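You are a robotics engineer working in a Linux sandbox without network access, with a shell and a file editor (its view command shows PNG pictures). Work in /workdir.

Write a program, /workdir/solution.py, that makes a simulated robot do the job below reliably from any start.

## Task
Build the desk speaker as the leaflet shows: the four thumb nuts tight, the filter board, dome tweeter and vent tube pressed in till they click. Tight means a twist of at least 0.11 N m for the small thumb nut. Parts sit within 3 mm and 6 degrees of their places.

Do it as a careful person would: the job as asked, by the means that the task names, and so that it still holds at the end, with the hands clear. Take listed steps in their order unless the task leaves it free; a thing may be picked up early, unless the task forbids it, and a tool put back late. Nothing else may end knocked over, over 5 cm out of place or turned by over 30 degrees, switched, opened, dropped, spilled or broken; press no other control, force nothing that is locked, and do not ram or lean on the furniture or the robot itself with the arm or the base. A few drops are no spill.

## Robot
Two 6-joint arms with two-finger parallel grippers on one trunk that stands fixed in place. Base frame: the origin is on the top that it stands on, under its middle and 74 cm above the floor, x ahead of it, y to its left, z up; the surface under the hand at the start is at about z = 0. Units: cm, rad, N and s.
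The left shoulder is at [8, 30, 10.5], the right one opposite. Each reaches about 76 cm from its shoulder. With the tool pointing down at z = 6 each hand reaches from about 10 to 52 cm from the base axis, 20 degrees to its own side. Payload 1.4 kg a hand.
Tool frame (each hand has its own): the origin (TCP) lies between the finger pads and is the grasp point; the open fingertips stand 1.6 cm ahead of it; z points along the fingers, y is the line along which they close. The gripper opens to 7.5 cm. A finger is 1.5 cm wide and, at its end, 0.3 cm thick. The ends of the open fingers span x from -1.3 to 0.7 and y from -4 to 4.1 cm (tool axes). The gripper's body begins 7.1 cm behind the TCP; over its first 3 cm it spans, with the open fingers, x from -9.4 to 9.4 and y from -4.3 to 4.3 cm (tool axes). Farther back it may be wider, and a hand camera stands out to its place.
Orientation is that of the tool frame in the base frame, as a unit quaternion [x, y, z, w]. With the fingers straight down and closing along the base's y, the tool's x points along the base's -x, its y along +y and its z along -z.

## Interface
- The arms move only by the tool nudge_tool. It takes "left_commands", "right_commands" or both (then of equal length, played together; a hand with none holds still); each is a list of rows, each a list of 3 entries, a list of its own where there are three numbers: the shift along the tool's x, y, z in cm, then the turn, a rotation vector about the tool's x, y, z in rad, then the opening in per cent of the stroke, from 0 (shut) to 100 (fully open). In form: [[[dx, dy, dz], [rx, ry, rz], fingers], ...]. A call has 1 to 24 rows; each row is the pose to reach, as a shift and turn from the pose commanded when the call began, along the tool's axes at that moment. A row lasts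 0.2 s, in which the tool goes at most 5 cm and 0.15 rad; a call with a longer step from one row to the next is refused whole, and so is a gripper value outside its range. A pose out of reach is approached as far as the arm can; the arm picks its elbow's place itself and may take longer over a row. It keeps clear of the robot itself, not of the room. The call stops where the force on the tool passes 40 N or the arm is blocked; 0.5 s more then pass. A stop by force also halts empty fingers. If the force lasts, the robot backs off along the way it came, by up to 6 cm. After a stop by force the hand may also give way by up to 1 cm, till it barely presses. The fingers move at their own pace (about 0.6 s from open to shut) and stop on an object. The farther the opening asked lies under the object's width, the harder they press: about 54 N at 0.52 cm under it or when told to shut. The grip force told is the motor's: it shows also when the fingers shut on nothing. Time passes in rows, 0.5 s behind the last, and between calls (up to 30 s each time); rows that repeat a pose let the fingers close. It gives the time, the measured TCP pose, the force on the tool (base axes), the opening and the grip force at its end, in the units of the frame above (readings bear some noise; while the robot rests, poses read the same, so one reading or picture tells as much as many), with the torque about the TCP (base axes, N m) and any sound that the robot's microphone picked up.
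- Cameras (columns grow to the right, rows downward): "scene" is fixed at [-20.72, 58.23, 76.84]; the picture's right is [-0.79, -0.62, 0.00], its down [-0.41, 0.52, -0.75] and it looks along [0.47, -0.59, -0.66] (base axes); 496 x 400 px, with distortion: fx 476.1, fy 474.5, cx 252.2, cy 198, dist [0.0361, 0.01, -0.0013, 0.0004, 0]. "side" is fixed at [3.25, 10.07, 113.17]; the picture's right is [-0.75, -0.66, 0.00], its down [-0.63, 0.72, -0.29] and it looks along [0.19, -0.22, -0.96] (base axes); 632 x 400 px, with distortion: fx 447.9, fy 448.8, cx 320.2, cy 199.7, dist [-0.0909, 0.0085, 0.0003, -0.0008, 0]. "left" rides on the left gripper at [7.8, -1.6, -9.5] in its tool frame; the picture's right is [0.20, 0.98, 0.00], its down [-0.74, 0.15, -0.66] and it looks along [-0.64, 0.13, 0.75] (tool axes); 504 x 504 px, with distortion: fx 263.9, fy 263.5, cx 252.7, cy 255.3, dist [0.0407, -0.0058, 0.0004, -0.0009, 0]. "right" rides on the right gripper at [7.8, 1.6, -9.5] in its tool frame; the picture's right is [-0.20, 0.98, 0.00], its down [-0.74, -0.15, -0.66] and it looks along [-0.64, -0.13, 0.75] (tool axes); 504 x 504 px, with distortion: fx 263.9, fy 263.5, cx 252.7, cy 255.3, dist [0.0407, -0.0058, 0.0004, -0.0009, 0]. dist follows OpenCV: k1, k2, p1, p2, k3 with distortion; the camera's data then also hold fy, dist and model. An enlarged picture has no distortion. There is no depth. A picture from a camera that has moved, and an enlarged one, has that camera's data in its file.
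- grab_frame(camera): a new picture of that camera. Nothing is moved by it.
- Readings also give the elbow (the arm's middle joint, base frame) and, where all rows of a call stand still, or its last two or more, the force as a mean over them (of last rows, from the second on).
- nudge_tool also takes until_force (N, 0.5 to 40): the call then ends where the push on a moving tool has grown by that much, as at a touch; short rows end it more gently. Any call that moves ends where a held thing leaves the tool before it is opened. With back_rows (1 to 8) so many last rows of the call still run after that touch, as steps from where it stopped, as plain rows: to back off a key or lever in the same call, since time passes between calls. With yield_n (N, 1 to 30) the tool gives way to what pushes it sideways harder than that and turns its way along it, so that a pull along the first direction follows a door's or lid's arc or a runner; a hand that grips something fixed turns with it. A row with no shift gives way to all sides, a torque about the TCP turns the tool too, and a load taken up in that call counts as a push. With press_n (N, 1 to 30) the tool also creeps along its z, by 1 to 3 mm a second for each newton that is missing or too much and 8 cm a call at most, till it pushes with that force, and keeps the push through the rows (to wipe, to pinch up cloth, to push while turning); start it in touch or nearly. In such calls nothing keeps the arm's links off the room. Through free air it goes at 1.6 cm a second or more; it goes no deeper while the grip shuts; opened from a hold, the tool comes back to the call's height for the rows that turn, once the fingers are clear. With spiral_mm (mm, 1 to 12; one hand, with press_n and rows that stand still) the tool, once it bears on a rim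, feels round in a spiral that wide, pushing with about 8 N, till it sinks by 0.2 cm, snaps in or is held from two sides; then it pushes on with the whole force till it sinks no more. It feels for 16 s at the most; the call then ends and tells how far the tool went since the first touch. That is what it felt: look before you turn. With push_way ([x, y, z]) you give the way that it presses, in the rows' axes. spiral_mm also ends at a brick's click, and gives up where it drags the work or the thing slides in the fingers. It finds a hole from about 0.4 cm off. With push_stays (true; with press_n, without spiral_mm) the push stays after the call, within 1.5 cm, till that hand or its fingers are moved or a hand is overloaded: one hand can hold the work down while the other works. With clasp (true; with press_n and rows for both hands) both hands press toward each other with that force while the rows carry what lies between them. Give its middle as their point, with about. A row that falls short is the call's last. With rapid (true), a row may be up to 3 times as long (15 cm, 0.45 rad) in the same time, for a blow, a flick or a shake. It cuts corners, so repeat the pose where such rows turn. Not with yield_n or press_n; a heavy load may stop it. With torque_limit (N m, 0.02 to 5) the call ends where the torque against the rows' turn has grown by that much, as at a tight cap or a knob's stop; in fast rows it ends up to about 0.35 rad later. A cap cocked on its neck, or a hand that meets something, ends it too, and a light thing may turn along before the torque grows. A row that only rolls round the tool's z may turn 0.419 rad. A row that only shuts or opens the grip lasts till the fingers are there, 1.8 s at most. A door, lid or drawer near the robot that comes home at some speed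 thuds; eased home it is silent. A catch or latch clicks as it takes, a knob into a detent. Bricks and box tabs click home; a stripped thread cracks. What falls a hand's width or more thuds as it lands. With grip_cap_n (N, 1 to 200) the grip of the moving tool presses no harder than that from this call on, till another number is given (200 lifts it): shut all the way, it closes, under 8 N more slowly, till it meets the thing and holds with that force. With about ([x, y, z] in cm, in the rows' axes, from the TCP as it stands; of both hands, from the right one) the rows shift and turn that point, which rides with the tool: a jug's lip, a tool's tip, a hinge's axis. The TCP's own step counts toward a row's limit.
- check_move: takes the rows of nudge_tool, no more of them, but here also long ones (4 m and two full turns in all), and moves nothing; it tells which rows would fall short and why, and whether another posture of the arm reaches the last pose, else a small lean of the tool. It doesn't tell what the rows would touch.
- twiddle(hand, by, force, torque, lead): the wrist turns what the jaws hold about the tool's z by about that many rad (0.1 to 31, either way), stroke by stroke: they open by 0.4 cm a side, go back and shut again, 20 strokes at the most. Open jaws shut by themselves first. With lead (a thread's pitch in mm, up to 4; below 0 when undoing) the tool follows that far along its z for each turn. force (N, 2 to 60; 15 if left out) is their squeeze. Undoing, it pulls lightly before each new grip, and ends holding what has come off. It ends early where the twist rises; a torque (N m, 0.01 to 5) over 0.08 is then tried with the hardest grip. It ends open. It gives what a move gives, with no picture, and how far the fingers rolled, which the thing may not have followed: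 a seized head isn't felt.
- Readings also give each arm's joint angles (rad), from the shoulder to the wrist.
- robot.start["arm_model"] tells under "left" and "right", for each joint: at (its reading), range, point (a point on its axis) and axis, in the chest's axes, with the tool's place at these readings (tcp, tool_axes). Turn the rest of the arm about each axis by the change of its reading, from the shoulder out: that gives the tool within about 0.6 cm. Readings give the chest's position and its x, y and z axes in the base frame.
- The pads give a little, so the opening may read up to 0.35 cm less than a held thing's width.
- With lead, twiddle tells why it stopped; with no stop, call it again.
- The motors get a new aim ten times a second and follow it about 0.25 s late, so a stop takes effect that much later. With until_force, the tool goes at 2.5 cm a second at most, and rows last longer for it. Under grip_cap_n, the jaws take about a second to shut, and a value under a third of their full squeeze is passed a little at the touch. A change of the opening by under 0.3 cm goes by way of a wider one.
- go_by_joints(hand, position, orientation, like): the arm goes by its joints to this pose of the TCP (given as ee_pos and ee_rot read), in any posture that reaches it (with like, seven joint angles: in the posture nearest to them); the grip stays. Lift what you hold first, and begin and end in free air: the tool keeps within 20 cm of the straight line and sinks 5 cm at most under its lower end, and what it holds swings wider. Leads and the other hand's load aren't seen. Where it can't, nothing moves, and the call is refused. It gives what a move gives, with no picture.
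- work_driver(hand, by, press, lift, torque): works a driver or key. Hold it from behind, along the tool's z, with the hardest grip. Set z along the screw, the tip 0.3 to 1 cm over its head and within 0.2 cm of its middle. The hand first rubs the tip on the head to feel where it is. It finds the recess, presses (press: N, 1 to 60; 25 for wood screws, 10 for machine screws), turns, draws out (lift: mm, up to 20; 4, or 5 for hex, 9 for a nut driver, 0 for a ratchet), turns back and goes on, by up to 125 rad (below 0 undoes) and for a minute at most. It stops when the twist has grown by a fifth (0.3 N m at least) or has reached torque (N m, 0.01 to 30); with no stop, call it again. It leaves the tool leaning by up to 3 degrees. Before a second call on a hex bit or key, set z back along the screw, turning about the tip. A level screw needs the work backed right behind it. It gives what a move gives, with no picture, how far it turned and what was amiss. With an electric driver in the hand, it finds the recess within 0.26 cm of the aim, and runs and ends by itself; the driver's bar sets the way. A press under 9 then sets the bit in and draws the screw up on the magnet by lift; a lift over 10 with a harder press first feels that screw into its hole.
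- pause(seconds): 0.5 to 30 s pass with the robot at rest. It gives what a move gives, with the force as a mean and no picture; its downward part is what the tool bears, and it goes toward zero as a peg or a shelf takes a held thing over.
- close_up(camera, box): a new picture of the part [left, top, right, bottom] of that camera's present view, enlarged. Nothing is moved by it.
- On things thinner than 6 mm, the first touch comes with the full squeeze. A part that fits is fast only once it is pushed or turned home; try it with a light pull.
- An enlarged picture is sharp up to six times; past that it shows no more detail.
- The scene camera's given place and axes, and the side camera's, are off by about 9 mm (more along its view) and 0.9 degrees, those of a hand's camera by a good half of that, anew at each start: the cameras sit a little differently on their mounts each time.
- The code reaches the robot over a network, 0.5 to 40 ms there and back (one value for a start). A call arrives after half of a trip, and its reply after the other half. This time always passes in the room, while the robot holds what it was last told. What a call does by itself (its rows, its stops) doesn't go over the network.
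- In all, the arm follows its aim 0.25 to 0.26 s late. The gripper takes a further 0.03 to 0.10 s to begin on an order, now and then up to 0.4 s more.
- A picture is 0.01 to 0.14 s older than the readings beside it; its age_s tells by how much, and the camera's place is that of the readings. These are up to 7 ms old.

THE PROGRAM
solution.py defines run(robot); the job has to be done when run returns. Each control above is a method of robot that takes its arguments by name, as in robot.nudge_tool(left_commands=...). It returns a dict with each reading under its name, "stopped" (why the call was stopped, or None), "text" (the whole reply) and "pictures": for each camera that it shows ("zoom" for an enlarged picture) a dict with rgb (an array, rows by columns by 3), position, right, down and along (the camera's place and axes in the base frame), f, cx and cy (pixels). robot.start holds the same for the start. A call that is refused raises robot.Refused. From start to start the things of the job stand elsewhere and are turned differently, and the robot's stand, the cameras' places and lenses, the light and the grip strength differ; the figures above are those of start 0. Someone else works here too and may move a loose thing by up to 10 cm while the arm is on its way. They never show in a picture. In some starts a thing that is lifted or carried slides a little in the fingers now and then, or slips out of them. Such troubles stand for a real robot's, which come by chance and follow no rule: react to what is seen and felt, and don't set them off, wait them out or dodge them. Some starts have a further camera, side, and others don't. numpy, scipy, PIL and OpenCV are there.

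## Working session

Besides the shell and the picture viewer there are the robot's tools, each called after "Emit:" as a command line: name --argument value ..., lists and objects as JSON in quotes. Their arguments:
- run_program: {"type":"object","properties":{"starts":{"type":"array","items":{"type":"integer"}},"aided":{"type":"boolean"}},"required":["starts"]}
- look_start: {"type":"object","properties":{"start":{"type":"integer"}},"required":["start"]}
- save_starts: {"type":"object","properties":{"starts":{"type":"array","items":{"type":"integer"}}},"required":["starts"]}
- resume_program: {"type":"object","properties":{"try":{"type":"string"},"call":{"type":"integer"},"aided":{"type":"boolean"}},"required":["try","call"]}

Start 0 reads:
time: 0.0
left_ee_pos: [39.66, 29.63, 11.72]
left_ee_rot: [0.0, 1.0, -0.003, -0.008]
left_ft_force: [0.1, -0.7, 0.1]
left_moment: [0.02, 0.02, 0.02]
left_finger_gap: 7.5
left_grasp_force: 0.0
left_joint angles: [0.007, 0.44, 0.0, 1.319, 1.398, 1.566, 0.007]
left_elbow: [18.75, 29.86, 34.3]
right_ee_pos: [39.7, -29.66, 12.24]
right_ee_rot: [0.0, 1.0, 0.002, -0.011]
right_ft_force: [-0.4, 0.4, 0.0]
right_moment: [-0.02, 0.0, 0.0]
right_finger_gap: 7.5
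right_grasp_force: 0.1
right_joint angles: [0.007, 0.45, 0.0, 1.286, 1.428, 1.566, 0.007]
right_elbow: [19.44, -29.71, 34.49]
chest position: [-0.01, 0.01, 10.51]
chest axes: [[1.0, 0.0, 0.0], [0.0, 1.0, 0.0], [0.0, 0.0, 1.0]]
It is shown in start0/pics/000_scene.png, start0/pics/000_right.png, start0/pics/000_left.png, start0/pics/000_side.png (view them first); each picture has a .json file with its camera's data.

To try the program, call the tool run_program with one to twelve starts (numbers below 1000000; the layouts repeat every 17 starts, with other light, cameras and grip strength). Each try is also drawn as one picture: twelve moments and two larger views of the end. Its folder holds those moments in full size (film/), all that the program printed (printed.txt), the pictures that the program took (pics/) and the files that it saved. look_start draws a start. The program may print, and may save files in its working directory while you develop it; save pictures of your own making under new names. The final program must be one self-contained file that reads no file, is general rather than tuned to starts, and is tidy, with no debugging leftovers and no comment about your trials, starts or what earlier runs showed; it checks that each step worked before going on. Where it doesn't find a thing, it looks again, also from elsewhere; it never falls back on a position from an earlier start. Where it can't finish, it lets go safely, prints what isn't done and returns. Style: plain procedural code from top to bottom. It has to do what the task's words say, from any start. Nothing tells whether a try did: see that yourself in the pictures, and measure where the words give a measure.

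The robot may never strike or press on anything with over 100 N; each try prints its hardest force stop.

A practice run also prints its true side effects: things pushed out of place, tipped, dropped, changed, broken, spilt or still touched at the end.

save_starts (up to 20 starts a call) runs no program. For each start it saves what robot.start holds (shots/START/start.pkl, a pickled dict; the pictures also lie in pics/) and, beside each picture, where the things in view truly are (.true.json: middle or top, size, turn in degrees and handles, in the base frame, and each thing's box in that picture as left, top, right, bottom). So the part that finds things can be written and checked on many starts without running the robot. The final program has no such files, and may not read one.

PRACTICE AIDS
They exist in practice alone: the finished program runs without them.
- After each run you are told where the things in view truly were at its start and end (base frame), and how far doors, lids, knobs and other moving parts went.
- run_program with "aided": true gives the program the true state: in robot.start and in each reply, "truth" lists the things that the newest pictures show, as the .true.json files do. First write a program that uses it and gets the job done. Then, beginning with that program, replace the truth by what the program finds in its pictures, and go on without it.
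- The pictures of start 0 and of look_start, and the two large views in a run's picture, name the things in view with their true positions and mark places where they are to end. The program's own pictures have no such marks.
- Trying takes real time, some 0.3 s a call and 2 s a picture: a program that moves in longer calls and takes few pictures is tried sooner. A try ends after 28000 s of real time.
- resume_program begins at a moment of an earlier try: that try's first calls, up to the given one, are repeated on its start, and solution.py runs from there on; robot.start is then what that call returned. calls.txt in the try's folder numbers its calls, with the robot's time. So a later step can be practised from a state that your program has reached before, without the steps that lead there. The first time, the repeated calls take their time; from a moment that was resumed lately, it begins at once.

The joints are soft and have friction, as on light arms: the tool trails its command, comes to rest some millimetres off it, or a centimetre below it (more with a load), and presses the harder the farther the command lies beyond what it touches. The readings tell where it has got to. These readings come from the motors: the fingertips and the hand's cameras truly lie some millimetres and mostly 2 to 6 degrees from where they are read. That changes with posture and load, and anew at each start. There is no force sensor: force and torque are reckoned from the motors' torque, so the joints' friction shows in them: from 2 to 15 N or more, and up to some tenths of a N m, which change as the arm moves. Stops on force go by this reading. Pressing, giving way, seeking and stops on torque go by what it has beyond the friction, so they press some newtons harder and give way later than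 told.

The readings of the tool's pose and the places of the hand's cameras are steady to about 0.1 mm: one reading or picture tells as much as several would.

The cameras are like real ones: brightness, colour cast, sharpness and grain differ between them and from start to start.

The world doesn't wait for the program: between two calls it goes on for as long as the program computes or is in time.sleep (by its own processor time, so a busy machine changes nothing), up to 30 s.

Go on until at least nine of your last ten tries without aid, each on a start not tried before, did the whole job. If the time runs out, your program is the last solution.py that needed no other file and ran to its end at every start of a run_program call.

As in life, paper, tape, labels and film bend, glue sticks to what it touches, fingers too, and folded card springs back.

```bash
cd /workdir; ls -laR . | head -50; nproc; free -g; python3 -c "import cv2, numpy, scipy; print(cv2.__version__, numpy.__version__, scipy.__version__)"; for f in start0/pics/*.json; do echo $f; cat $f; echo; done
```

```text
.:
total 16
drwxr-xr-x  4 agent agent 4096 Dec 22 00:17 .
drwxr-xr-x 22 root  root  4096 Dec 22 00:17 ..
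drwxr-xr-x  2 agent agent 4096 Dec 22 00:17 pics
drwxr-xr-x  3 agent agent 4096 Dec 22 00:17 start0

./pics:
total 8
drwxr-xr-x 2 agent agent 4096 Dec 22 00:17 .
drwxr-xr-x 4 agent agent 4096 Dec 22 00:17 ..

./start0:
total 12
drwxr-xr-x 3 agent agent 4096 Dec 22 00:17 .
drwxr-xr-x 4 agent agent 4096 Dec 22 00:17 ..
drwxr-xr-x 2 agent agent 4096 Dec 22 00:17 pics

./start0/pics:
total 1288
drwxr-xr-x 2 agent agent   4096 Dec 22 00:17 .
drwxr-xr-x 3 agent agent   4096 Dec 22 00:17 ..
-rw-r--r-- 1 agent agent    273 Jan  1  1970 000_left.json
-rw-r--r-- 1 agent agent 290060 Jan  1  1970 000_left.png
-rw-r--r-- 1 agent agent    275 Jan  1  1970 000_right.json
-rw-r--r-- 1 agent agent 313221 Jan  1  1970 000_right.png
-rw-r--r-- 1 agent agent    272 Jan  1  1970 000_scene.json
-rw-r--r-- 1 agent agent 306764 Jan  1  1970 000_scene.png
-rw-r--r-- 1 agent agent    271 Jan  1  1970 000_side.json
-rw-r--r-- 1 agent agent 378265 Jan  1  1970 000_side.png
2
               total        used        free      shared  buff/cache   available
Mem:               3           0           3           0           0           3
Swap:              0           0           0
4.12.0 2.3.5 1.16.1
start0/pics/000_left.json
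{"position": [32.01, 28.11, 21.34], "right": [-0.2022, 0.9794, -0.003], "down": [0.7488, 0.1565, 0.6441], "along": [0.6313, 0.128, -0.7649], "f": 263.9, "cx": 252.7, "cy": 255.3, "fy": 263.5, "dist": [0.0407, -0.0058, 0.0004, -0.0009, 0], "model": "radial", "age_s": 0.046}
start0/pics/000_right.json
{"position": [32.0, -28.15, 21.92], "right": [0.203, 0.9792, -0.0017], "down": [0.7536, -0.1551, 0.6388], "along": [0.6252, -0.1309, -0.7694], "f": 263.9, "cx": 252.7, "cy": 255.3, "fy": 263.5, "dist": [0.0407, -0.0058, 0.0004, -0.0009, 0], "model": "radial", "age_s": 0.041}
start0/pics/000_scene.json
{"position": [-20.72, 58.23, 76.84], "right": [-0.7856, -0.6187, 0.0], "down": [-0.4081, 0.5182, -0.7516], "along": [0.465, -0.5905, -0.6597], "f": 476.1, "cx": 252.2, "cy": 198.0, "fy": 474.5, "dist": [0.0361, 0.01, -0.0013, 0.0004, 0], "model": "radial", "age_s": 0.094}
start0/pics/000_side.json
{"position": [3.25, 10.07, 113.17], "right": [-0.7535, -0.6575, 0.0], "down": [-0.6282, 0.72, -0.295], "along": [0.1939, -0.2222, -0.9555], "f": 447.9, "cx": 320.2, "cy": 199.7, "fy": 448.8, "dist": [-0.0909, 0.0085, 0.0003, -0.0008, 0], "model": "radial", "age_s": 0.07}
```

View /workdir/start0/pics/000_scene.png

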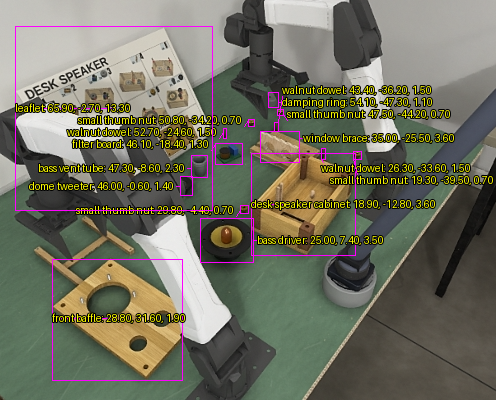

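View /workdir/start0/pics/000_side.png

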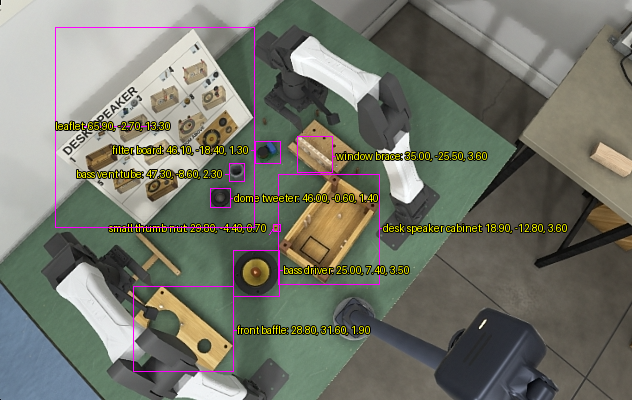

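View /workdir/start0/pics/000_left.png

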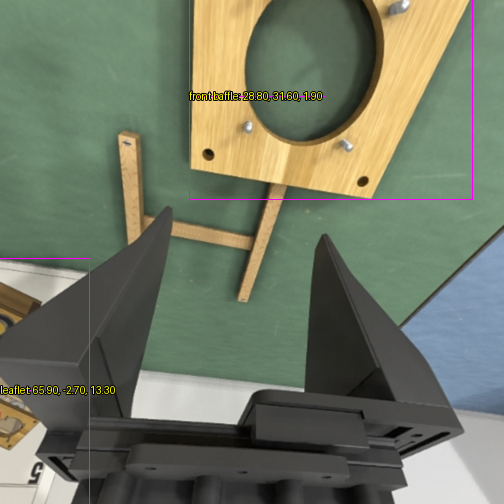

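View /workdir/start0/pics/000_right.png

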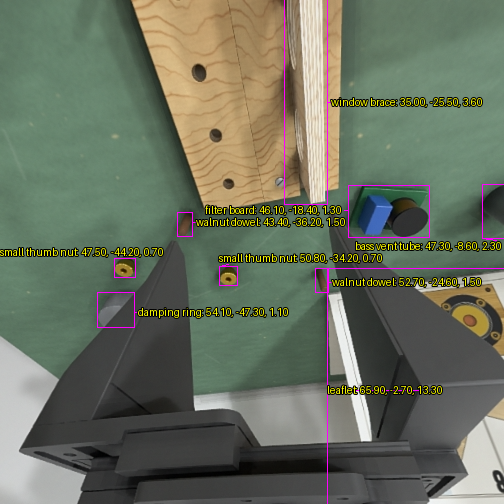

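Emit:
save_starts --starts '[0,1,2,3,4,5,6,7,8,9,10,11,12,13,14,15,16]'

```text
shots/0: start.pkl, pics/000_scene.true.json, pics/000_right.true.json, pics/000_left.true.json, pics/000_side.true.json
shots/1: start.pkl, pics/000_scene.true.json, pics/000_right.true.json, pics/000_left.true.json, pics/000_side.true.json
shots/2: start.pkl, pics/000_scene.true.json, pics/000_right.true.json, pics/000_left.true.json, pics/000_side.true.json
shots/3: start.pkl, pics/000_scene.true.json, pics/000_right.true.json, pics/000_left.true.json, pics/000_side.true.json
shots/4: start.pkl, pics/000_scene.true.json, pics/000_right.true.json, pics/000_left.true.json, pics/000_side.true.json
shots/5: start.pkl, pics/000_scene.true.json, pics/000_right.true.json, pics/000_left.true.json, pics/000_side.true.json
shots/6: start.pkl, pics/000_scene.true.json, pics/000_right.true.json, pics/000_left.true.json, pics/000_side.true.json
shots/7: start.pkl, pics/000_scene.true.json, pics/000_right.true.json, pics/000_left.true.json, pics/000_side.true.json
shots/8: start.pkl, pics/000_scene.true.json, pics/000_right.true.json, pics/000_left.true.json, pics/000_side.true.json
shots/9: start.pkl, pics/000_scene.true.json, pics/000_right.true.json, pics/000_left.true.json, pics/000_side.true.json
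shots/10: start.pkl, pics/000_scene.true.json, pics/000_right.true.json, pics/000_left.true.json, pics/000_side.true.json
shots/11: start.pkl, pics/000_scene.true.json, pics/000_right.true.json, pics/000_left.true.json, pics/000_side.true.json
shots/12: start.pkl, pics/000_scene.true.json, pics/000_right.true.json, pics/000_left.true.json, pics/000_side.true.json
shots/13: start.pkl, pics/000_scene.true.json, pics/000_right.true.json, pics/000_left.true.json, pics/000_side.true.json
shots/14: start.pkl, pics/000_scene.true.json, pics/000_right.true.json, pics/000_left.true.json, pics/000_side.true.json
shots/15: start.pkl, pics/000_scene.true.json, pics/000_right.true.json, pics/000_left.true.json, pics/000_side.true.json
shots/16: start.pkl, pics/000_scene.true.json, pics/000_right.true.json, pics/000_left.true.json, pics/000_side.true.json
```

```bash
cd /workdir; ls -R shots | head -40; for f in shots/0/pics/*.true.json; do echo $f; cat $f; echo; done
```

```text
shots:
0
1
10
11
12
13
14
15
16
2
3
4
5
6
7
8
9

shots/0:
pics
start.pkl

shots/0/pics:
000_left.json
000_left.png
000_left.true.json
000_right.json
000_right.png
000_right.true.json
000_scene.json
000_scene.png
000_scene.true.json
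000_side.json
000_side.png
000_side.true.json

shots/1:
pics
start.pkl
shots/0/pics/000_left.true.json
{"time_s": 0.0, "things": [{"name": "desk speaker cabinet", "centre": [18.9, -12.8, 3.6], "size": [23.0, 14.0, 7.2], "yaw": 95.0, "tilt": 0, "foot_top_z": [0.0, 7.2]}, {"name": "damping ring", "centre": [54.1, -47.3, 1.1], "size": [5.4, 5.4, 2.2], "yaw": 64.0, "tilt": 0, "foot_top_z": [0.0, 2.2]}, {"name": "window brace", "centre": [35.0, -25.5, 3.6], "size": [0.9, 11.5, 5.9], "yaw": -90.0, "tilt": 0, "foot_top_z": [0.6, 6.5]}, {"name": "walnut dowel", "centre": [52.7, -24.6, 1.5], "size": [0.8, 0.8, 3.0], "yaw": 3.0, "tilt": 0, "foot_top_z": [0.0, 3.0]}, {"name": "walnut dowel", "centre": [43.4, -36.2, 1.5], "size": [0.8, 0.8, 3.0], "yaw": 70.0, "tilt": 0, "foot_top_z": [0.0, 3.0]}, {"name": "walnut dowel", "centre": [26.3, -33.6, 1.5], "size": [0.8, 0.8, 3.0], "yaw": -37.0, "tilt": 0, "foot_top_z": [0.0, 3.0]}, {"name": "front baffle", "centre": [28.8, 31.6, 1.9], "size": [23.0, 14.0, 2.6], "yaw": -177.0, "tilt": 3, "foot_top_z": [0.0, 3.8], "box": [189, -6, 472, 199]}, {"name": "bass driver", "centre": [25.0, 7.4, 3.5], "size": [11.0, 11.0, 7.0], "yaw": -175.0, "tilt": 0, "foot_top_z": [0.0, 7.0]}, {"name": "filter board", "centre": [46.1, -18.4, 1.3], "size": [4.0, 5.6, 2.6], "yaw": -16.0, "tilt": 0, "foot_top_z": [0.0, 2.6]}, {"name": "small thumb nut", "centre": [29.8, -4.4, 0.7], "size": [1.8, 1.8, 1.4], "yaw": 56.0, "tilt": 0, "foot_top_z": [0.0, 1.4]}, {"name": "small thumb nut", "centre": [50.8, -34.2, 0.7], "size": [1.8, 1.8, 1.4], "yaw": -95.0, "tilt": 0, "foot_top_z": [0.0, 1.4]}, {"name": "small thumb nut", "centre": [19.3, -39.5, 0.7], "size": [1.8, 1.8, 1.4], "yaw": -120.0, "tilt": 0, "foot_top_z": [0.0, 1.4]}, {"name": "small thumb nut", "centre": [47.5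, -44.2, 0.7], "size": [1.8, 1.8, 1.4], "yaw": -127.0, "tilt": 0, "foot_top_z": [0.0, 1.4]}, {"name": "dome tweeter", "centre": [46.0, -0.6, 1.4], "size": [5.2, 5.2, 2.7], "yaw": 160.0, "tilt": 0, "foot_top_z": [0.0, 2.7]}, {"name": "bass vent tube", "centre": [47.3, -8.6, 2.3], "size": [4.0, 4.0, 4.5], "yaw": 12.0, "tilt": 0, "foot_top_z": [0.0, 4.5]}, {"name": "leaflet", "centre": [65.9, -2.7, 13.3], "size": [42.0, 19.3, 26.5], "yaw": -90.0, "tilt": 0, "foot_top_z": [0.0, 26.5], "box": [-12, 258, 89, 519]}]}
shots/0/pics/000_right.true.json
{"time_s": 0.0, "things": [{"name": "desk speaker cabinet", "centre": [18.9, -12.8, 3.6], "size": [23.0, 14.0, 7.2], "yaw": 95.0, "tilt": 0, "foot_top_z": [0.0, 7.2]}, {"name": "damping ring", "centre": [54.1, -47.3, 1.1], "size": [5.4, 5.4, 2.2], "yaw": 64.0, "tilt": 0, "foot_top_z": [0.0, 2.2], "box": [97, 292, 134, 327]}, {"name": "window brace", "centre": [35.0, -25.5, 3.6], "size": [0.9, 11.5, 5.9], "yaw": -90.0, "tilt": 0, "foot_top_z": [0.6, 6.5], "box": [284, -2, 327, 204]}, {"name": "walnut dowel", "centre": [52.7, -24.6, 1.5], "size": [0.8, 0.8, 3.0], "yaw": 3.0, "tilt": 0, "foot_top_z": [0.0, 3.0], "box": [315, 268, 328, 292]}, {"name": "walnut dowel", "centre": [43.4, -36.2, 1.5], "size": [0.8, 0.8, 3.0], "yaw": 70.0, "tilt": 0, "foot_top_z": [0.0, 3.0], "box": [177, 212, 192, 236]}, {"name": "walnut dowel", "centre": [26.3, -33.6, 1.5], "size": [0.8, 0.8, 3.0], "yaw": -37.0, "tilt": 0, "foot_top_z": [0.0, 3.0]}, {"name": "front baffle", "centre": [28.8, 31.6, 1.9], "size": [23.0, 14.0, 2.6], "yaw": -177.0, "tilt": 3, "foot_top_z": [0.0, 3.8]}, {"name": "bass driver", "centre": [25.0, 7.4, 3.5], "size": [11.0, 11.0, 7.0], "yaw": -175.0, "tilt": 0, "foot_top_z": [0.0, 7.0]}, {"name": "filter board", "centre": [46.1, -18.4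, 1.3], "size": [4.0, 5.6, 2.6], "yaw": -16.0, "tilt": 0, "foot_top_z": [0.0, 2.6], "box": [348, 185, 429, 237]}, {"name": "small thumb nut", "centre": [29.8, -4.4, 0.7], "size": [1.8, 1.8, 1.4], "yaw": 56.0, "tilt": 0, "foot_top_z": [0.0, 1.4]}, {"name": "small thumb nut", "centre": [50.8, -34.2, 0.7], "size": [1.8, 1.8, 1.4], "yaw": -95.0, "tilt": 0, "foot_top_z": [0.0, 1.4], "box": [219, 266, 237, 285]}, {"name": "small thumb nut", "centre": [19.3, -39.5, 0.7], "size": [1.8, 1.8, 1.4], "yaw": -120.0, "tilt": 0, "foot_top_z": [0.0, 1.4]}, {"name": "small thumb nut", "centre": [47.5, -44.2, 0.7], "size": [1.8, 1.8, 1.4], "yaw": -127.0, "tilt": 0, "foot_top_z": [0.0, 1.4], "box": [114, 258, 135, 277]}, {"name": "dome tweeter", "centre": [46.0, -0.6, 1.4], "size": [5.2, 5.2, 2.7], "yaw": 160.0, "tilt": 0, "foot_top_z": [0.0, 2.7]}, {"name": "bass vent tube", "centre": [47.3, -8.6, 2.3], "size": [4.0, 4.0, 4.5], "yaw": 12.0, "tilt": 0, "foot_top_z": [0.0, 4.5], "box": [482, 184, 510, 238]}, {"name": "leaflet", "centre": [65.9, -2.7, 13.3], "size": [42.0, 19.3, 26.5], "yaw": -90.0, "tilt": 0, "foot_top_z": [0.0, 26.5], "box": [327, 268, 516, 518]}]}
shots/0/pics/000_scene.true.json
{"time_s": 0.0, "things": [{"name": "desk speaker cabinet", "centre": [18.9, -12.8, 3.6], "size": [23.0, 14.0, 7.2], "yaw": 95.0, "tilt": 0, "foot_top_z": [0.0, 7.2], "box": [251, 153, 355, 255]}, {"name": "damping ring", "centre": [54.1, -47.3, 1.1], "size": [5.4, 5.4, 2.2], "yaw": 64.0, "tilt": 0, "foot_top_z": [0.0, 2.2], "box": [268, 92, 278, 107]}, {"name": "window brace", "centre": [35.0, -25.5, 3.6], "size": [0.9, 11.5, 5.9], "yaw": -90.0, "tilt": 0, "foot_top_z": [0.6, 6.5], "box": [260, 131, 299, 162]}, {"name": "walnut dowel", "centre": [52.7, -24.6, 1.5], "size": [0.8, 0.8, 3.0], "yaw":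 3.0, "tilt": 0, "foot_top_z": [0.0, 3.0], "box": [223, 128, 226, 138]}, {"name": "walnut dowel", "centre": [43.4, -36.2, 1.5], "size": [0.8, 0.8, 3.0], "yaw": 70.0, "tilt": 0, "foot_top_z": [0.0, 3.0], "box": [274, 122, 278, 131]}, {"name": "walnut dowel", "centre": [26.3, -33.6, 1.5], "size": [0.8, 0.8, 3.0], "yaw": -37.0, "tilt": 0, "foot_top_z": [0.0, 3.0], "box": [321, 148, 325, 159]}, {"name": "front baffle", "centre": [28.8, 31.6, 1.9], "size": [23.0, 14.0, 2.6], "yaw": -177.0, "tilt": 3, "foot_top_z": [0.0, 3.8], "box": [52, 259, 182, 380]}, {"name": "bass driver", "centre": [25.0, 7.4, 3.5], "size": [11.0, 11.0, 7.0], "yaw": -175.0, "tilt": 0, "foot_top_z": [0.0, 7.0], "box": [200, 218, 253, 262]}, {"name": "filter board", "centre": [46.1, -18.4, 1.3], "size": [4.0, 5.6, 2.6], "yaw": -16.0, "tilt": 0, "foot_top_z": [0.0, 2.6], "box": [215, 143, 242, 164]}, {"name": "small thumb nut", "centre": [29.8, -4.4, 0.7], "size": [1.8, 1.8, 1.4], "yaw": 56.0, "tilt": 0, "foot_top_z": [0.0, 1.4], "box": [240, 205, 248, 213]}, {"name": "small thumb nut", "centre": [50.8, -34.2, 0.7], "size": [1.8, 1.8, 1.4], "yaw": -95.0, "tilt": 0, "foot_top_z": [0.0, 1.4], "box": [248, 119, 254, 126]}, {"name": "small thumb nut", "centre": [19.3, -39.5, 0.7], "size": [1.8, 1.8, 1.4], "yaw": -120.0, "tilt": 0, "foot_top_z": [0.0, 1.4], "box": [353, 151, 361, 159]}, {"name": "small thumb nut", "centre": [47.5, -44.2, 0.7], "size": [1.8, 1.8, 1.4], "yaw": -127.0, "tilt": 0, "foot_top_z": [0.0, 1.4], "box": [277, 109, 283, 115]}, {"name": "dome tweeter", "centre": [46.0, -0.6, 1.4], "size": [5.2, 5.2, 2.7], "yaw": 160.0, "tilt": 0, "foot_top_z": [0.0, 2.7], "box": [180, 176, 192, 195]}, {"name": "bass vent tube", "centre": [47.3, -8.6, 2.3], "size": [4.0, 4.0, 4.5], "yaw": 12.0, "tilt": 0, "foot_top_z":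 [0.0, 4.5], "box": [191, 155, 207, 177]}, {"name": "leaflet", "centre": [65.9, -2.7, 13.3], "size": [42.0, 19.3, 26.5], "yaw": -90.0, "tilt": 0, "foot_top_z": [0.0, 26.5], "box": [15, 26, 212, 210]}]}
shots/0/pics/000_side.true.json
{"time_s": 0.0, "things": [{"name": "desk speaker cabinet", "centre": [18.9, -12.8, 3.6], "size": [23.0, 14.0, 7.2], "yaw": 95.0, "tilt": 0, "foot_top_z": [0.0, 7.2], "box": [278, 174, 379, 284]}, {"name": "damping ring", "centre": [54.1, -47.3, 1.1], "size": [5.4, 5.4, 2.2], "yaw": 64.0, "tilt": 0, "foot_top_z": [0.0, 2.2]}, {"name": "window brace", "centre": [35.0, -25.5, 3.6], "size": [0.9, 11.5, 5.9], "yaw": -90.0, "tilt": 0, "foot_top_z": [0.6, 6.5], "box": [297, 136, 332, 172]}, {"name": "walnut dowel", "centre": [52.7, -24.6, 1.5], "size": [0.8, 0.8, 3.0], "yaw": 3.0, "tilt": 0, "foot_top_z": [0.0, 3.0]}, {"name": "walnut dowel", "centre": [43.4, -36.2, 1.5], "size": [0.8, 0.8, 3.0], "yaw": 70.0, "tilt": 0, "foot_top_z": [0.0, 3.0]}, {"name": "walnut dowel", "centre": [26.3, -33.6, 1.5], "size": [0.8, 0.8, 3.0], "yaw": -37.0, "tilt": 0, "foot_top_z": [0.0, 3.0]}, {"name": "front baffle", "centre": [28.8, 31.6, 1.9], "size": [23.0, 14.0, 2.6], "yaw": -177.0, "tilt": 3, "foot_top_z": [0.0, 3.8], "box": [133, 286, 233, 371]}, {"name": "bass driver", "centre": [25.0, 7.4, 3.5], "size": [11.0, 11.0, 7.0], "yaw": -175.0, "tilt": 0, "foot_top_z": [0.0, 7.0], "box": [233, 250, 279, 296]}, {"name": "filter board", "centre": [46.1, -18.4, 1.3], "size": [4.0, 5.6, 2.6], "yaw": -16.0, "tilt": 0, "foot_top_z": [0.0, 2.6], "box": [255, 141, 280, 163]}, {"name": "small thumb nut", "centre": [29.8, -4.4, 0.7], "size": [1.8, 1.8, 1.4], "yaw": 56.0, "tilt": 0, "foot_top_z": [0.0, 1.4], "box": [273, 224, 280, 231]}, {"name": "small thumb nut", "centre":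 [50.8, -34.2, 0.7], "size": [1.8, 1.8, 1.4], "yaw": -95.0, "tilt": 0, "foot_top_z": [0.0, 1.4]}, {"name": "small thumb nut", "centre": [19.3, -39.5, 0.7], "size": [1.8, 1.8, 1.4], "yaw": -120.0, "tilt": 0, "foot_top_z": [0.0, 1.4]}, {"name": "small thumb nut", "centre": [47.5, -44.2, 0.7], "size": [1.8, 1.8, 1.4], "yaw": -127.0, "tilt": 0, "foot_top_z": [0.0, 1.4]}, {"name": "dome tweeter", "centre": [46.0, -0.6, 1.4], "size": [5.2, 5.2, 2.7], "yaw": 160.0, "tilt": 0, "foot_top_z": [0.0, 2.7], "box": [210, 188, 230, 207]}, {"name": "bass vent tube", "centre": [47.3, -8.6, 2.3], "size": [4.0, 4.0, 4.5], "yaw": 12.0, "tilt": 0, "foot_top_z": [0.0, 4.5], "box": [229, 163, 244, 181]}, {"name": "leaflet", "centre": [65.9, -2.7, 13.3], "size": [42.0, 19.3, 26.5], "yaw": -90.0, "tilt": 0, "foot_top_z": [0.0, 26.5], "box": [55, 27, 254, 227]}]}
```

```bash
cd /workdir; cat > /tmp/v.py <<'E'
import pickle, numpy as np
s=pickle.load(open('shots/0/start.pkl','rb'))
for k,v in s.items():
    if k=='pictures':
        for c,p in v.items():
            print(c,{a:(b.shape if a=='rgb' else b) for a,b in p.items()})
    else: print(k,':',v)
E
python3 /tmp/v.py
cat > solution.py <<'E'
import numpy as np, cv2
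def run(robot):
    for cam,boxes in (("scene",[[10,20,220,220],[10,60,110,160],[90,30,190,130],[100,100,220,220],[240,140,370,270],[40,250,190,390],[170,130,270,270]]),("side",[[50,20,260,230],[55,110,155,210],[110,60,210,160],[150,25,255,130],[100,130,200,230],[150,80,255,185],[270,165,390,290],[280,110,360,190],[190,130,290,300]])):
        for i,b in enumerate(boxes):
            r=robot.close_up(camera=cam,box=b)
            p=r["pictures"]["zoom"]
            print(cam,b,{a:(x.shape if a=='rgb' else x) for a,x in p.items()}, r["text"])
E
```

```text
stopped : None
text : time: 0.0
left_ee_pos: [39.66, 29.63, 11.72]
left_ee_rot: [0.0, 1.0, -0.003, -0.008]
left_ft_force: [0.1, -0.7, 0.1]
left_moment: [0.02, 0.02, 0.02]
left_finger_gap: 7.5
left_grasp_force: 0.0
left_joint angles: [0.007, 0.44, 0.0, 1.319, 1.398, 1.566, 0.007]
left_elbow: [18.75, 29.86, 34.3]
right_ee_pos: [39.7, -29.66, 12.24]
right_ee_rot: [0.0, 1.0, 0.002, -0.011]
right_ft_force: [-0.4, 0.4, 0.0]
right_moment: [-0.02, 0.0, 0.0]
right_finger_gap: 7.5
right_grasp_force: 0.1
right_joint angles: [0.007, 0.45, 0.0, 1.286, 1.428, 1.566, 0.007]
right_elbow: [19.44, -29.71, 34.49]
chest position: [-0.01, 0.01, 10.51]
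chest axes: [[1.0, 0.0, 0.0], [0.0, 1.0, 0.0], [0.0, 0.0, 1.0]]
time : 0.0
left_ee_pos : [39.66, 29.63, 11.72]
left_ee_rot : [0.0, 1.0, -0.003, -0.008]
left_ft_force : [0.1, -0.7, 0.1]
left_moment : [0.02, 0.02, 0.02]
left_finger_gap : 7.5
left_grasp_force : 0.0
left_joint angles : [0.007, 0.44, 0.0, 1.319, 1.398, 1.566, 0.007]
left_elbow : [18.75, 29.86, 34.3]
right_ee_pos : [39.7, -29.66, 12.24]
right_ee_rot : [0.0, 1.0, 0.002, -0.011]
right_ft_force : [-0.4, 0.4, 0.0]
right_moment : [-0.02, 0.0, 0.0]
right_finger_gap : 7.5
right_grasp_force : 0.1
right_joint angles : [0.007, 0.45, 0.0, 1.286, 1.428, 1.566, 0.007]
right_elbow : [19.44, -29.71, 34.49]
chest position : [-0.01, 0.01, 10.51]
chest axes : [[1.0, 0.0, 0.0], [0.0, 1.0, 0.0], [0.0, 0.0, 1.0]]
scene {'position': array([-20.72,  58.23,  76.84]), 'right': array([-0.7856, -0.6187,  0.    ]), 'down': array([-0.4081,  0.5182, -0.7516]), 'along': array([ 0.465 , -0.5905, -0.6597]), 'f': 476.1, 'cx': 252.2, 'cy': 198.0, 'fy': 474.5, 'dist': array([ 0.0361,  0.01  , -0.0013,  0.0004,  0.    ]), 'model': 'radial', 'age_s': 0.094, 'rgb': (400, 496, 3)}
right {'position': array([ 32.  , -28.15,  21.92]), 'right': array([ 0.203 ,  0.9792, -0.0017]), 'down': array([ 0.7536, -0.1551,  0.6388]), 'along': array([ 0.6252, -0.1309, -0.7694]), 'f': 263.9, 'cx': 252.7, 'cy': 255.3, 'fy': 263.5, 'dist': array([ 0.0407, -0.0058,  0.0004, -0.0009,  0.    ]), 'model': 'radial', 'age_s': 0.041, 'rgb': (504, 504, 3)}
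left {'position': array([32.01, 28.11, 21.34]), 'right': array([-0.2022,  0.9794, -0.003 ]), 'down': array([0.7488, 0.1565, 0.6441]), 'along': array([ 0.6313,  0.128 , -0.7649]), 'f': 263.9, 'cx': 252.7, 'cy': 255.3, 'fy': 263.5, 'dist': array([ 0.0407, -0.0058,  0.0004, -0.0009,  0.    ]), 'model': 'radial', 'age_s': 0.046, 'rgb': (504, 504, 3)}
side {'position': array([  3.25,  10.07, 113.17]), 'right': array([-0.7535, -0.6575,  0.    ]), 'down': array([-0.6282,  0.72  , -0.295 ]), 'along': array([ 0.1939, -0.2222, -0.9555]), 'f': 447.9, 'cx': 320.2, 'cy': 199.7, 'fy': 448.8, 'dist': array([-0.0909,  0.0085,  0.0003, -0.0008,  0.    ]), 'model': 'radial', 'age_s': 0.07, 'rgb': (400, 632, 3)}
arm_model : {'left': {'at': [0.00716, 0.4393, 0.0, 1.31999, 1.39714, 1.56539, 0.00681], 'range': [[-2.58309, 3.01942], [-1.53589, 2.05949], [0.0, 0.0], [0.03491, 3.05433], [-1.53589, 1.53589], [0.03491, 3.10669], [-2.05949, 2.05949]], 'point': [[6.0, 30.0, -4.09], [8.0, 29.98, 0.0], [8.0, 29.98, 0.0], [19.23, 29.9, 23.9], [44.42, 29.72, 25.2], [48.26, 29.7, 17.74], [44.25, 29.71, 14.27]], 'axis': [[0.0, 0.0, -1.0], [0.0072, 1.0, 0.0], [0.0, 0.0, 0.0], [0.0072, 1.0, 0.0], [0.0072, 1.0, 0.0], [0.9999, -0.0072, -0.015], [0.015, 0.0053, 0.9999]], 'slides': [False, False, False, False, False, False, False], 'tcp': [39.66, 29.64, 1.24], 'tool_axes': [[-0.9999, 0.0004, 0.015], [0.0003, 1.0, -0.0053], [-0.015, -0.0053, -0.9999]]}, 'right': {'at': [0.0075, 0.45012, 0.0, 1.28578, 1.42855, 1.56643, 0.00698], 'range': [[-2.58309, 3.01942], [-1.53589, 2.05949], [0.0, 0.0], [0.03491, 3.05433], [-1.53589, 1.53589], [0.03491, 3.10669], [-2.05949, 2.05949]], 'point': [[6.0, -30.0, -4.09], [8.0, -29.98, 0.0], [8.0, -29.98, 0.0], [19.49, -29.9, 23.77], [44.64, -29.71, 25.67], [48.42, -29.68, 18.18],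 [44.39, -29.7, 14.74]], 'axis': [[0.0, 0.0, 1.0], [-0.0075, 1.0, 0.0], [0.0, 0.0, 0.0], [-0.0075, 1.0, 0.0], [-0.0075, 1.0, 0.0], [-0.9997, -0.0075, 0.0228], [-0.0228, 0.0042, -0.9997]], 'slides': [False, False, False, False, False, False, False], 'tcp': [39.69, -29.65, 1.74], 'tool_axes': [[-0.9997, -0.0006, 0.0228], [-0.0005, 1.0, 0.0042], [-0.0228, 0.0042, -0.9997]]}}
```

Emit:
run_program --starts '[0]'

```text
start 0: the program ran to its end; ended at 0 s after 16 calls; force stops 0; side effects: none; picture: runs/002_start0/film.png
truly, at the start (base frame, cm): desk speaker cabinet middle [18.9, -12.8, 3.6], turned 95.0 degrees; damping ring middle [54.1, -47.3, 1.1], turned 64.0 degrees; window brace middle [35.0, -25.5, 3.6], turned -90.0 degrees; walnut dowel middle [52.7, -24.6, 1.5], turned 3.0 degrees; walnut dowel middle [43.4, -36.2, 1.5], turned 70.0 degrees; walnut dowel middle [26.3, -33.6, 1.5], turned -37.0 degrees; front baffle middle [28.8, 31.6, 1.9], turned -177.0 degrees; bass driver middle [25.0, 7.4, 3.5], turned -175.0 degrees; filter board middle [46.1, -18.4, 1.3], turned -16.0 degrees; small thumb nut middle [29.8, -4.4, 0.7], turned 56.0 degrees; small thumb nut middle [50.8, -34.2, 0.7], turned -95.0 degrees; small thumb nut middle [19.3, -39.5, 0.7], turned -120.0 degrees; small thumb nut middle [47.5, -44.2, 0.7], turned -127.0 degrees; dome tweeter middle [46.0, -0.6, 1.4], turned 160.0 degrees; bass vent tube middle [47.3, -8.6, 2.3], turned 12.0 degrees; leaflet middle [65.9, -2.7, 13.3], turned -90.0 degrees
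truly, at the end (base frame, cm): desk speaker cabinet middle [18.9, -12.8, 3.6], turned 95.0 degrees; damping ring middle [54.1, -47.3, 1.1], turned 64.0 degrees; window brace middle [35.0, -25.5, 3.6], turned -90.0 degrees; walnut dowel middle [52.7, -24.6, 1.5], turned 3.0 degrees; walnut dowel middle [43.4, -36.2, 1.5], turned 70.0 degrees; walnut dowel middle [23.9, -30.2, 1.5], turned -117.0 degrees; walnut dowel middle [26.3, -33.6, 1.5], turned -37.0 degrees; front baffle middle [28.8, 31.6, 1.9], turned -177.0 degrees; bass driver middle [25.0, 7.4, 3.5], turned -175.0 degrees; filter board middle [46.1, -18.4, 1.3], turned -16.0 degrees; small thumb nut middle [29.8, -4.4, 0.7], turned 56.0 degrees; small thumb nut middle [50.8, -34.2, 0.7], turned -95.0 degrees; small thumb nut middle [19.3, -39.5, 0.7], turned -120.0 degrees; small thumb nut middle [47.5, -44.2, 0.7], turned -127.0 degrees; dome tweeter middle [46.0, -0.6, 1.4], turned 160.0 degrees; bass vent tube middle [47.3, -8.6, 2.3], turned 12.0 degrees
([-0.6282,  0.72  , -0.295 ]), 'along': array([ 0.1939, -0.2222, -0.9555]), 'f': 1714.1, 'cx': 1161.7, 'cy': 355.3, 'age_s': 0.039, 'rgb': (396, 632, 3)} 3.83 times; it has an f, cx and cy of its own
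side [110, 60, 210, 160] {'position': array([  3.25,  10.07, 113.17]), 'right': array([-0.7535, -0.6575,  0.    ]), 'down': array([-0.6282,  0.72  , -0.295 ]), 'along': array([ 0.1939, -0.2222, -0.9555]), 'f': 1708.3, 'cx': 940.0, 'cy': 547.9, 'age_s': 0.049, 'rgb': (396, 632, 3)} 3.81 times; it has an f, cx and cy of its own
side [150, 25, 255, 130] {'position': array([  3.25,  10.07, 113.17]), 'right': array([-0.7535, -0.6575,  0.    ]), 'down': array([-0.6282,  0.72  , -0.295 ]), 'along': array([ 0.1939, -0.2222, -0.9555]), 'f': 1620.5, 'cx': 750.6, 'cy': 648.4, 'age_s': 0.069, 'rgb': (396, 632, 3)} 3.62 times; it has an f, cx and cy of its own
side [100, 130, 200, 230] {'position': array([  3.25,  10.07, 113.17]), 'right': array([-0.7535, -0.6575,  0.    ]), 'down': array([-0.6282,  0.72  , -0.295 ]), 'along': array([ 0.1939, -0.2222, -0.9555]), 'f': 1734.3, 'cx': 986.5, 'cy': 276.1, 'age_s': 0.079, 'rgb': (396, 632, 3)} 3.87 times; it has an f, cx and cy of its own
side [150, 80, 255, 185] {'position': array([  3.25,  10.07, 113.17]), 'right': array([-0.7535, -0.6575,  0.    ]), 'down': array([-0.6282,  0.72  , -0.295 ]), 'along': array([ 0.1939, -0.2222, -0.9555]), 'f': 1654.5, 'cx': 757.1, 'cy': 450.0, 'age_s': 0.099, 'rgb': (396, 632, 3)} 3.69 times; it has an f, cx and cy of its own
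side [270, 165, 390, 290] {'position': array([  3.25,  10.07, 113.17]), 'right': array([-0.7535, -0.6575,  0.    ]), 'down': array([-0.6282,  0.72  , -0.295 ]), 'along': array([ 0.1939, -0.2222, -0.9555]), 'f': 1414.6, 'cx': 284.5, 'cy': 109.5, 'age_s': 0.053, 'rgb': (396, 632, 3)} 3.16 times; it has an f, cx and cy of its own
side [280, 110, 360, 190] {'position': array([  3.25,  10.07, 113.17]), 'right': array([-0.7535, -0.6575,  0.    ]), 'down': array([-0.6282,  0.72  , -0.295 ]), 'along': array([ 0.1939, -0.2222, -0.9555]), 'f': 2209.6, 'cx': 316.8, 'cy': 443.5, 'age_s': 0.063, 'rgb': (396, 632, 3)} 4.93 times; it has an f, cx and cy of its own
side [190, 130, 290, 300] {'position': array([  3.25,  10.07, 113.17]), 'right': array([-0.7535, -0.6575,  0.    ]), 'down': array([-0.6282,  0.72  , -0.295 ]), 'along': array([ 0.1939, -0.2222, -0.9555]), 'f': 1033.5, 'cx': 502.7, 'cy': 162.0, 'age_s': 0.093, 'rgb': (396, 632, 3)} 2.31 times; it has an f, cx and cy of its own
```

```bash
cd /workdir; ls -R runs/002_start0 | head -80; cat runs/002_start0/calls.txt
```

```text
runs/002_start0:
calls.txt
film
film.png
pics
printed.txt
solution.py

runs/002_start0/film:
00_0s.png
01_0s.png
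02_0s.png
03_0s.png
04_0s.png
05_0s.png
06_0s.png
07_0s.png
08_0s.png
09_0s.png
10_0s.png
11_0s.png

runs/002_start0/pics:
000_left.json
000_left.png
000_right.json
000_right.png
000_scene.json
000_scene.png
000_side.json
000_side.png
001_zoom.json
001_zoom.png
002_zoom.json
002_zoom.png
003_zoom.json
003_zoom.png
004_zoom.json
004_zoom.png
005_zoom.json
005_zoom.png
006_zoom.json
006_zoom.png
007_zoom.json
007_zoom.png
008_zoom.json
008_zoom.png
009_zoom.json
009_zoom.png
010_zoom.json
010_zoom.png
011_zoom.json
011_zoom.png
012_zoom.json
012_zoom.png
013_zoom.json
013_zoom.png
014_zoom.json
014_zoom.png
015_zoom.json
015_zoom.png
016_zoom.json
016_zoom.png
1 0.0 s close_up
2 0.1 s close_up
3 0.1 s close_up
4 0.1 s close_up
5 0.1 s close_up
6 0.1 s close_up
7 0.1 s close_up
8 0.1 s close_up
9 0.2 s close_up
10 0.2 s close_up
11 0.2 s close_up
12 0.2 s close_up
13 0.2 s close_up
14 0.2 s close_up
15 0.3 s close_up
16 0.3 s close_up
```

View /workdir/runs/002_start0/film.png

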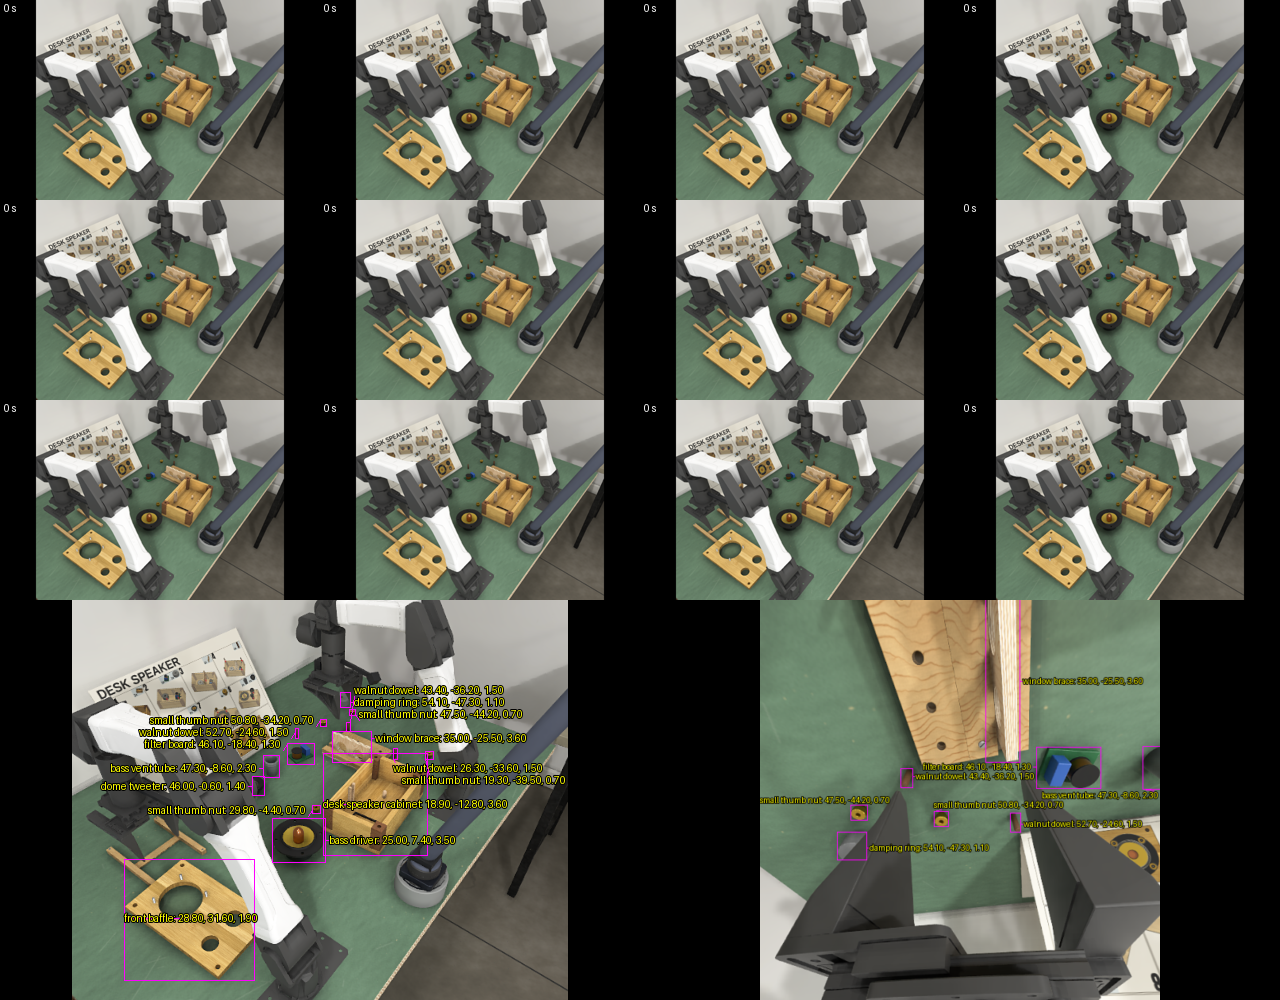

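```bash
cd /workdir; mkdir -p dev/v; cat > dev/mont.py <<'E'
import sys, cv2, numpy as np
def mont(files, out, cols=2, scale=1.0, label=True):
    ims=[cv2.imread(f) if isinstance(f,str) else f for f in files]
    ims=[cv2.resize(i,None,fx=scale,fy=scale,interpolation=cv2.INTER_AREA if scale<1 else cv2.INTER_CUBIC) for i in ims]
    h=max(i.shape[0] for i in ims); w=max(i.shape[1] for i in ims)
    rows=(len(ims)+cols-1)//cols
    M=np.zeros((rows*h,cols*w,3),np.uint8)
    for k,i in enumerate(ims):
        y,x=(k//cols)*h,(k%cols)*w
        M[y:y+i.shape[0],x:x+i.shape[1]]=i
        if label and isinstance(files[k],str):
            p=files[k].split('/')
            t=p[-1][:-4] if p[0]!='shots' else p[1]
            cv2.putText(M,t,(x+3,y+14),0,0.5,(0,0,0),3); cv2.putText(M,t,(x+3,y+14),0,0.5,(0,255,255),1)
    cv2.imwrite(out,M)
if __name__=="__main__":
    mont(sys.argv[4:],sys.argv[1],int(sys.argv[2]),float(sys.argv[3]))
E
P=runs/002_start0/pics; python3 dev/mont.py dev/v/a.png 2 1 $P/00{8,9}_zoom.png $P/01{0,1,2,3}_zoom.png;  python3 dev/mont.py dev/v/b.png 3 1 $P/00{1,3,4,5,6,7}_zoom.png
```

```text
(no output)
```

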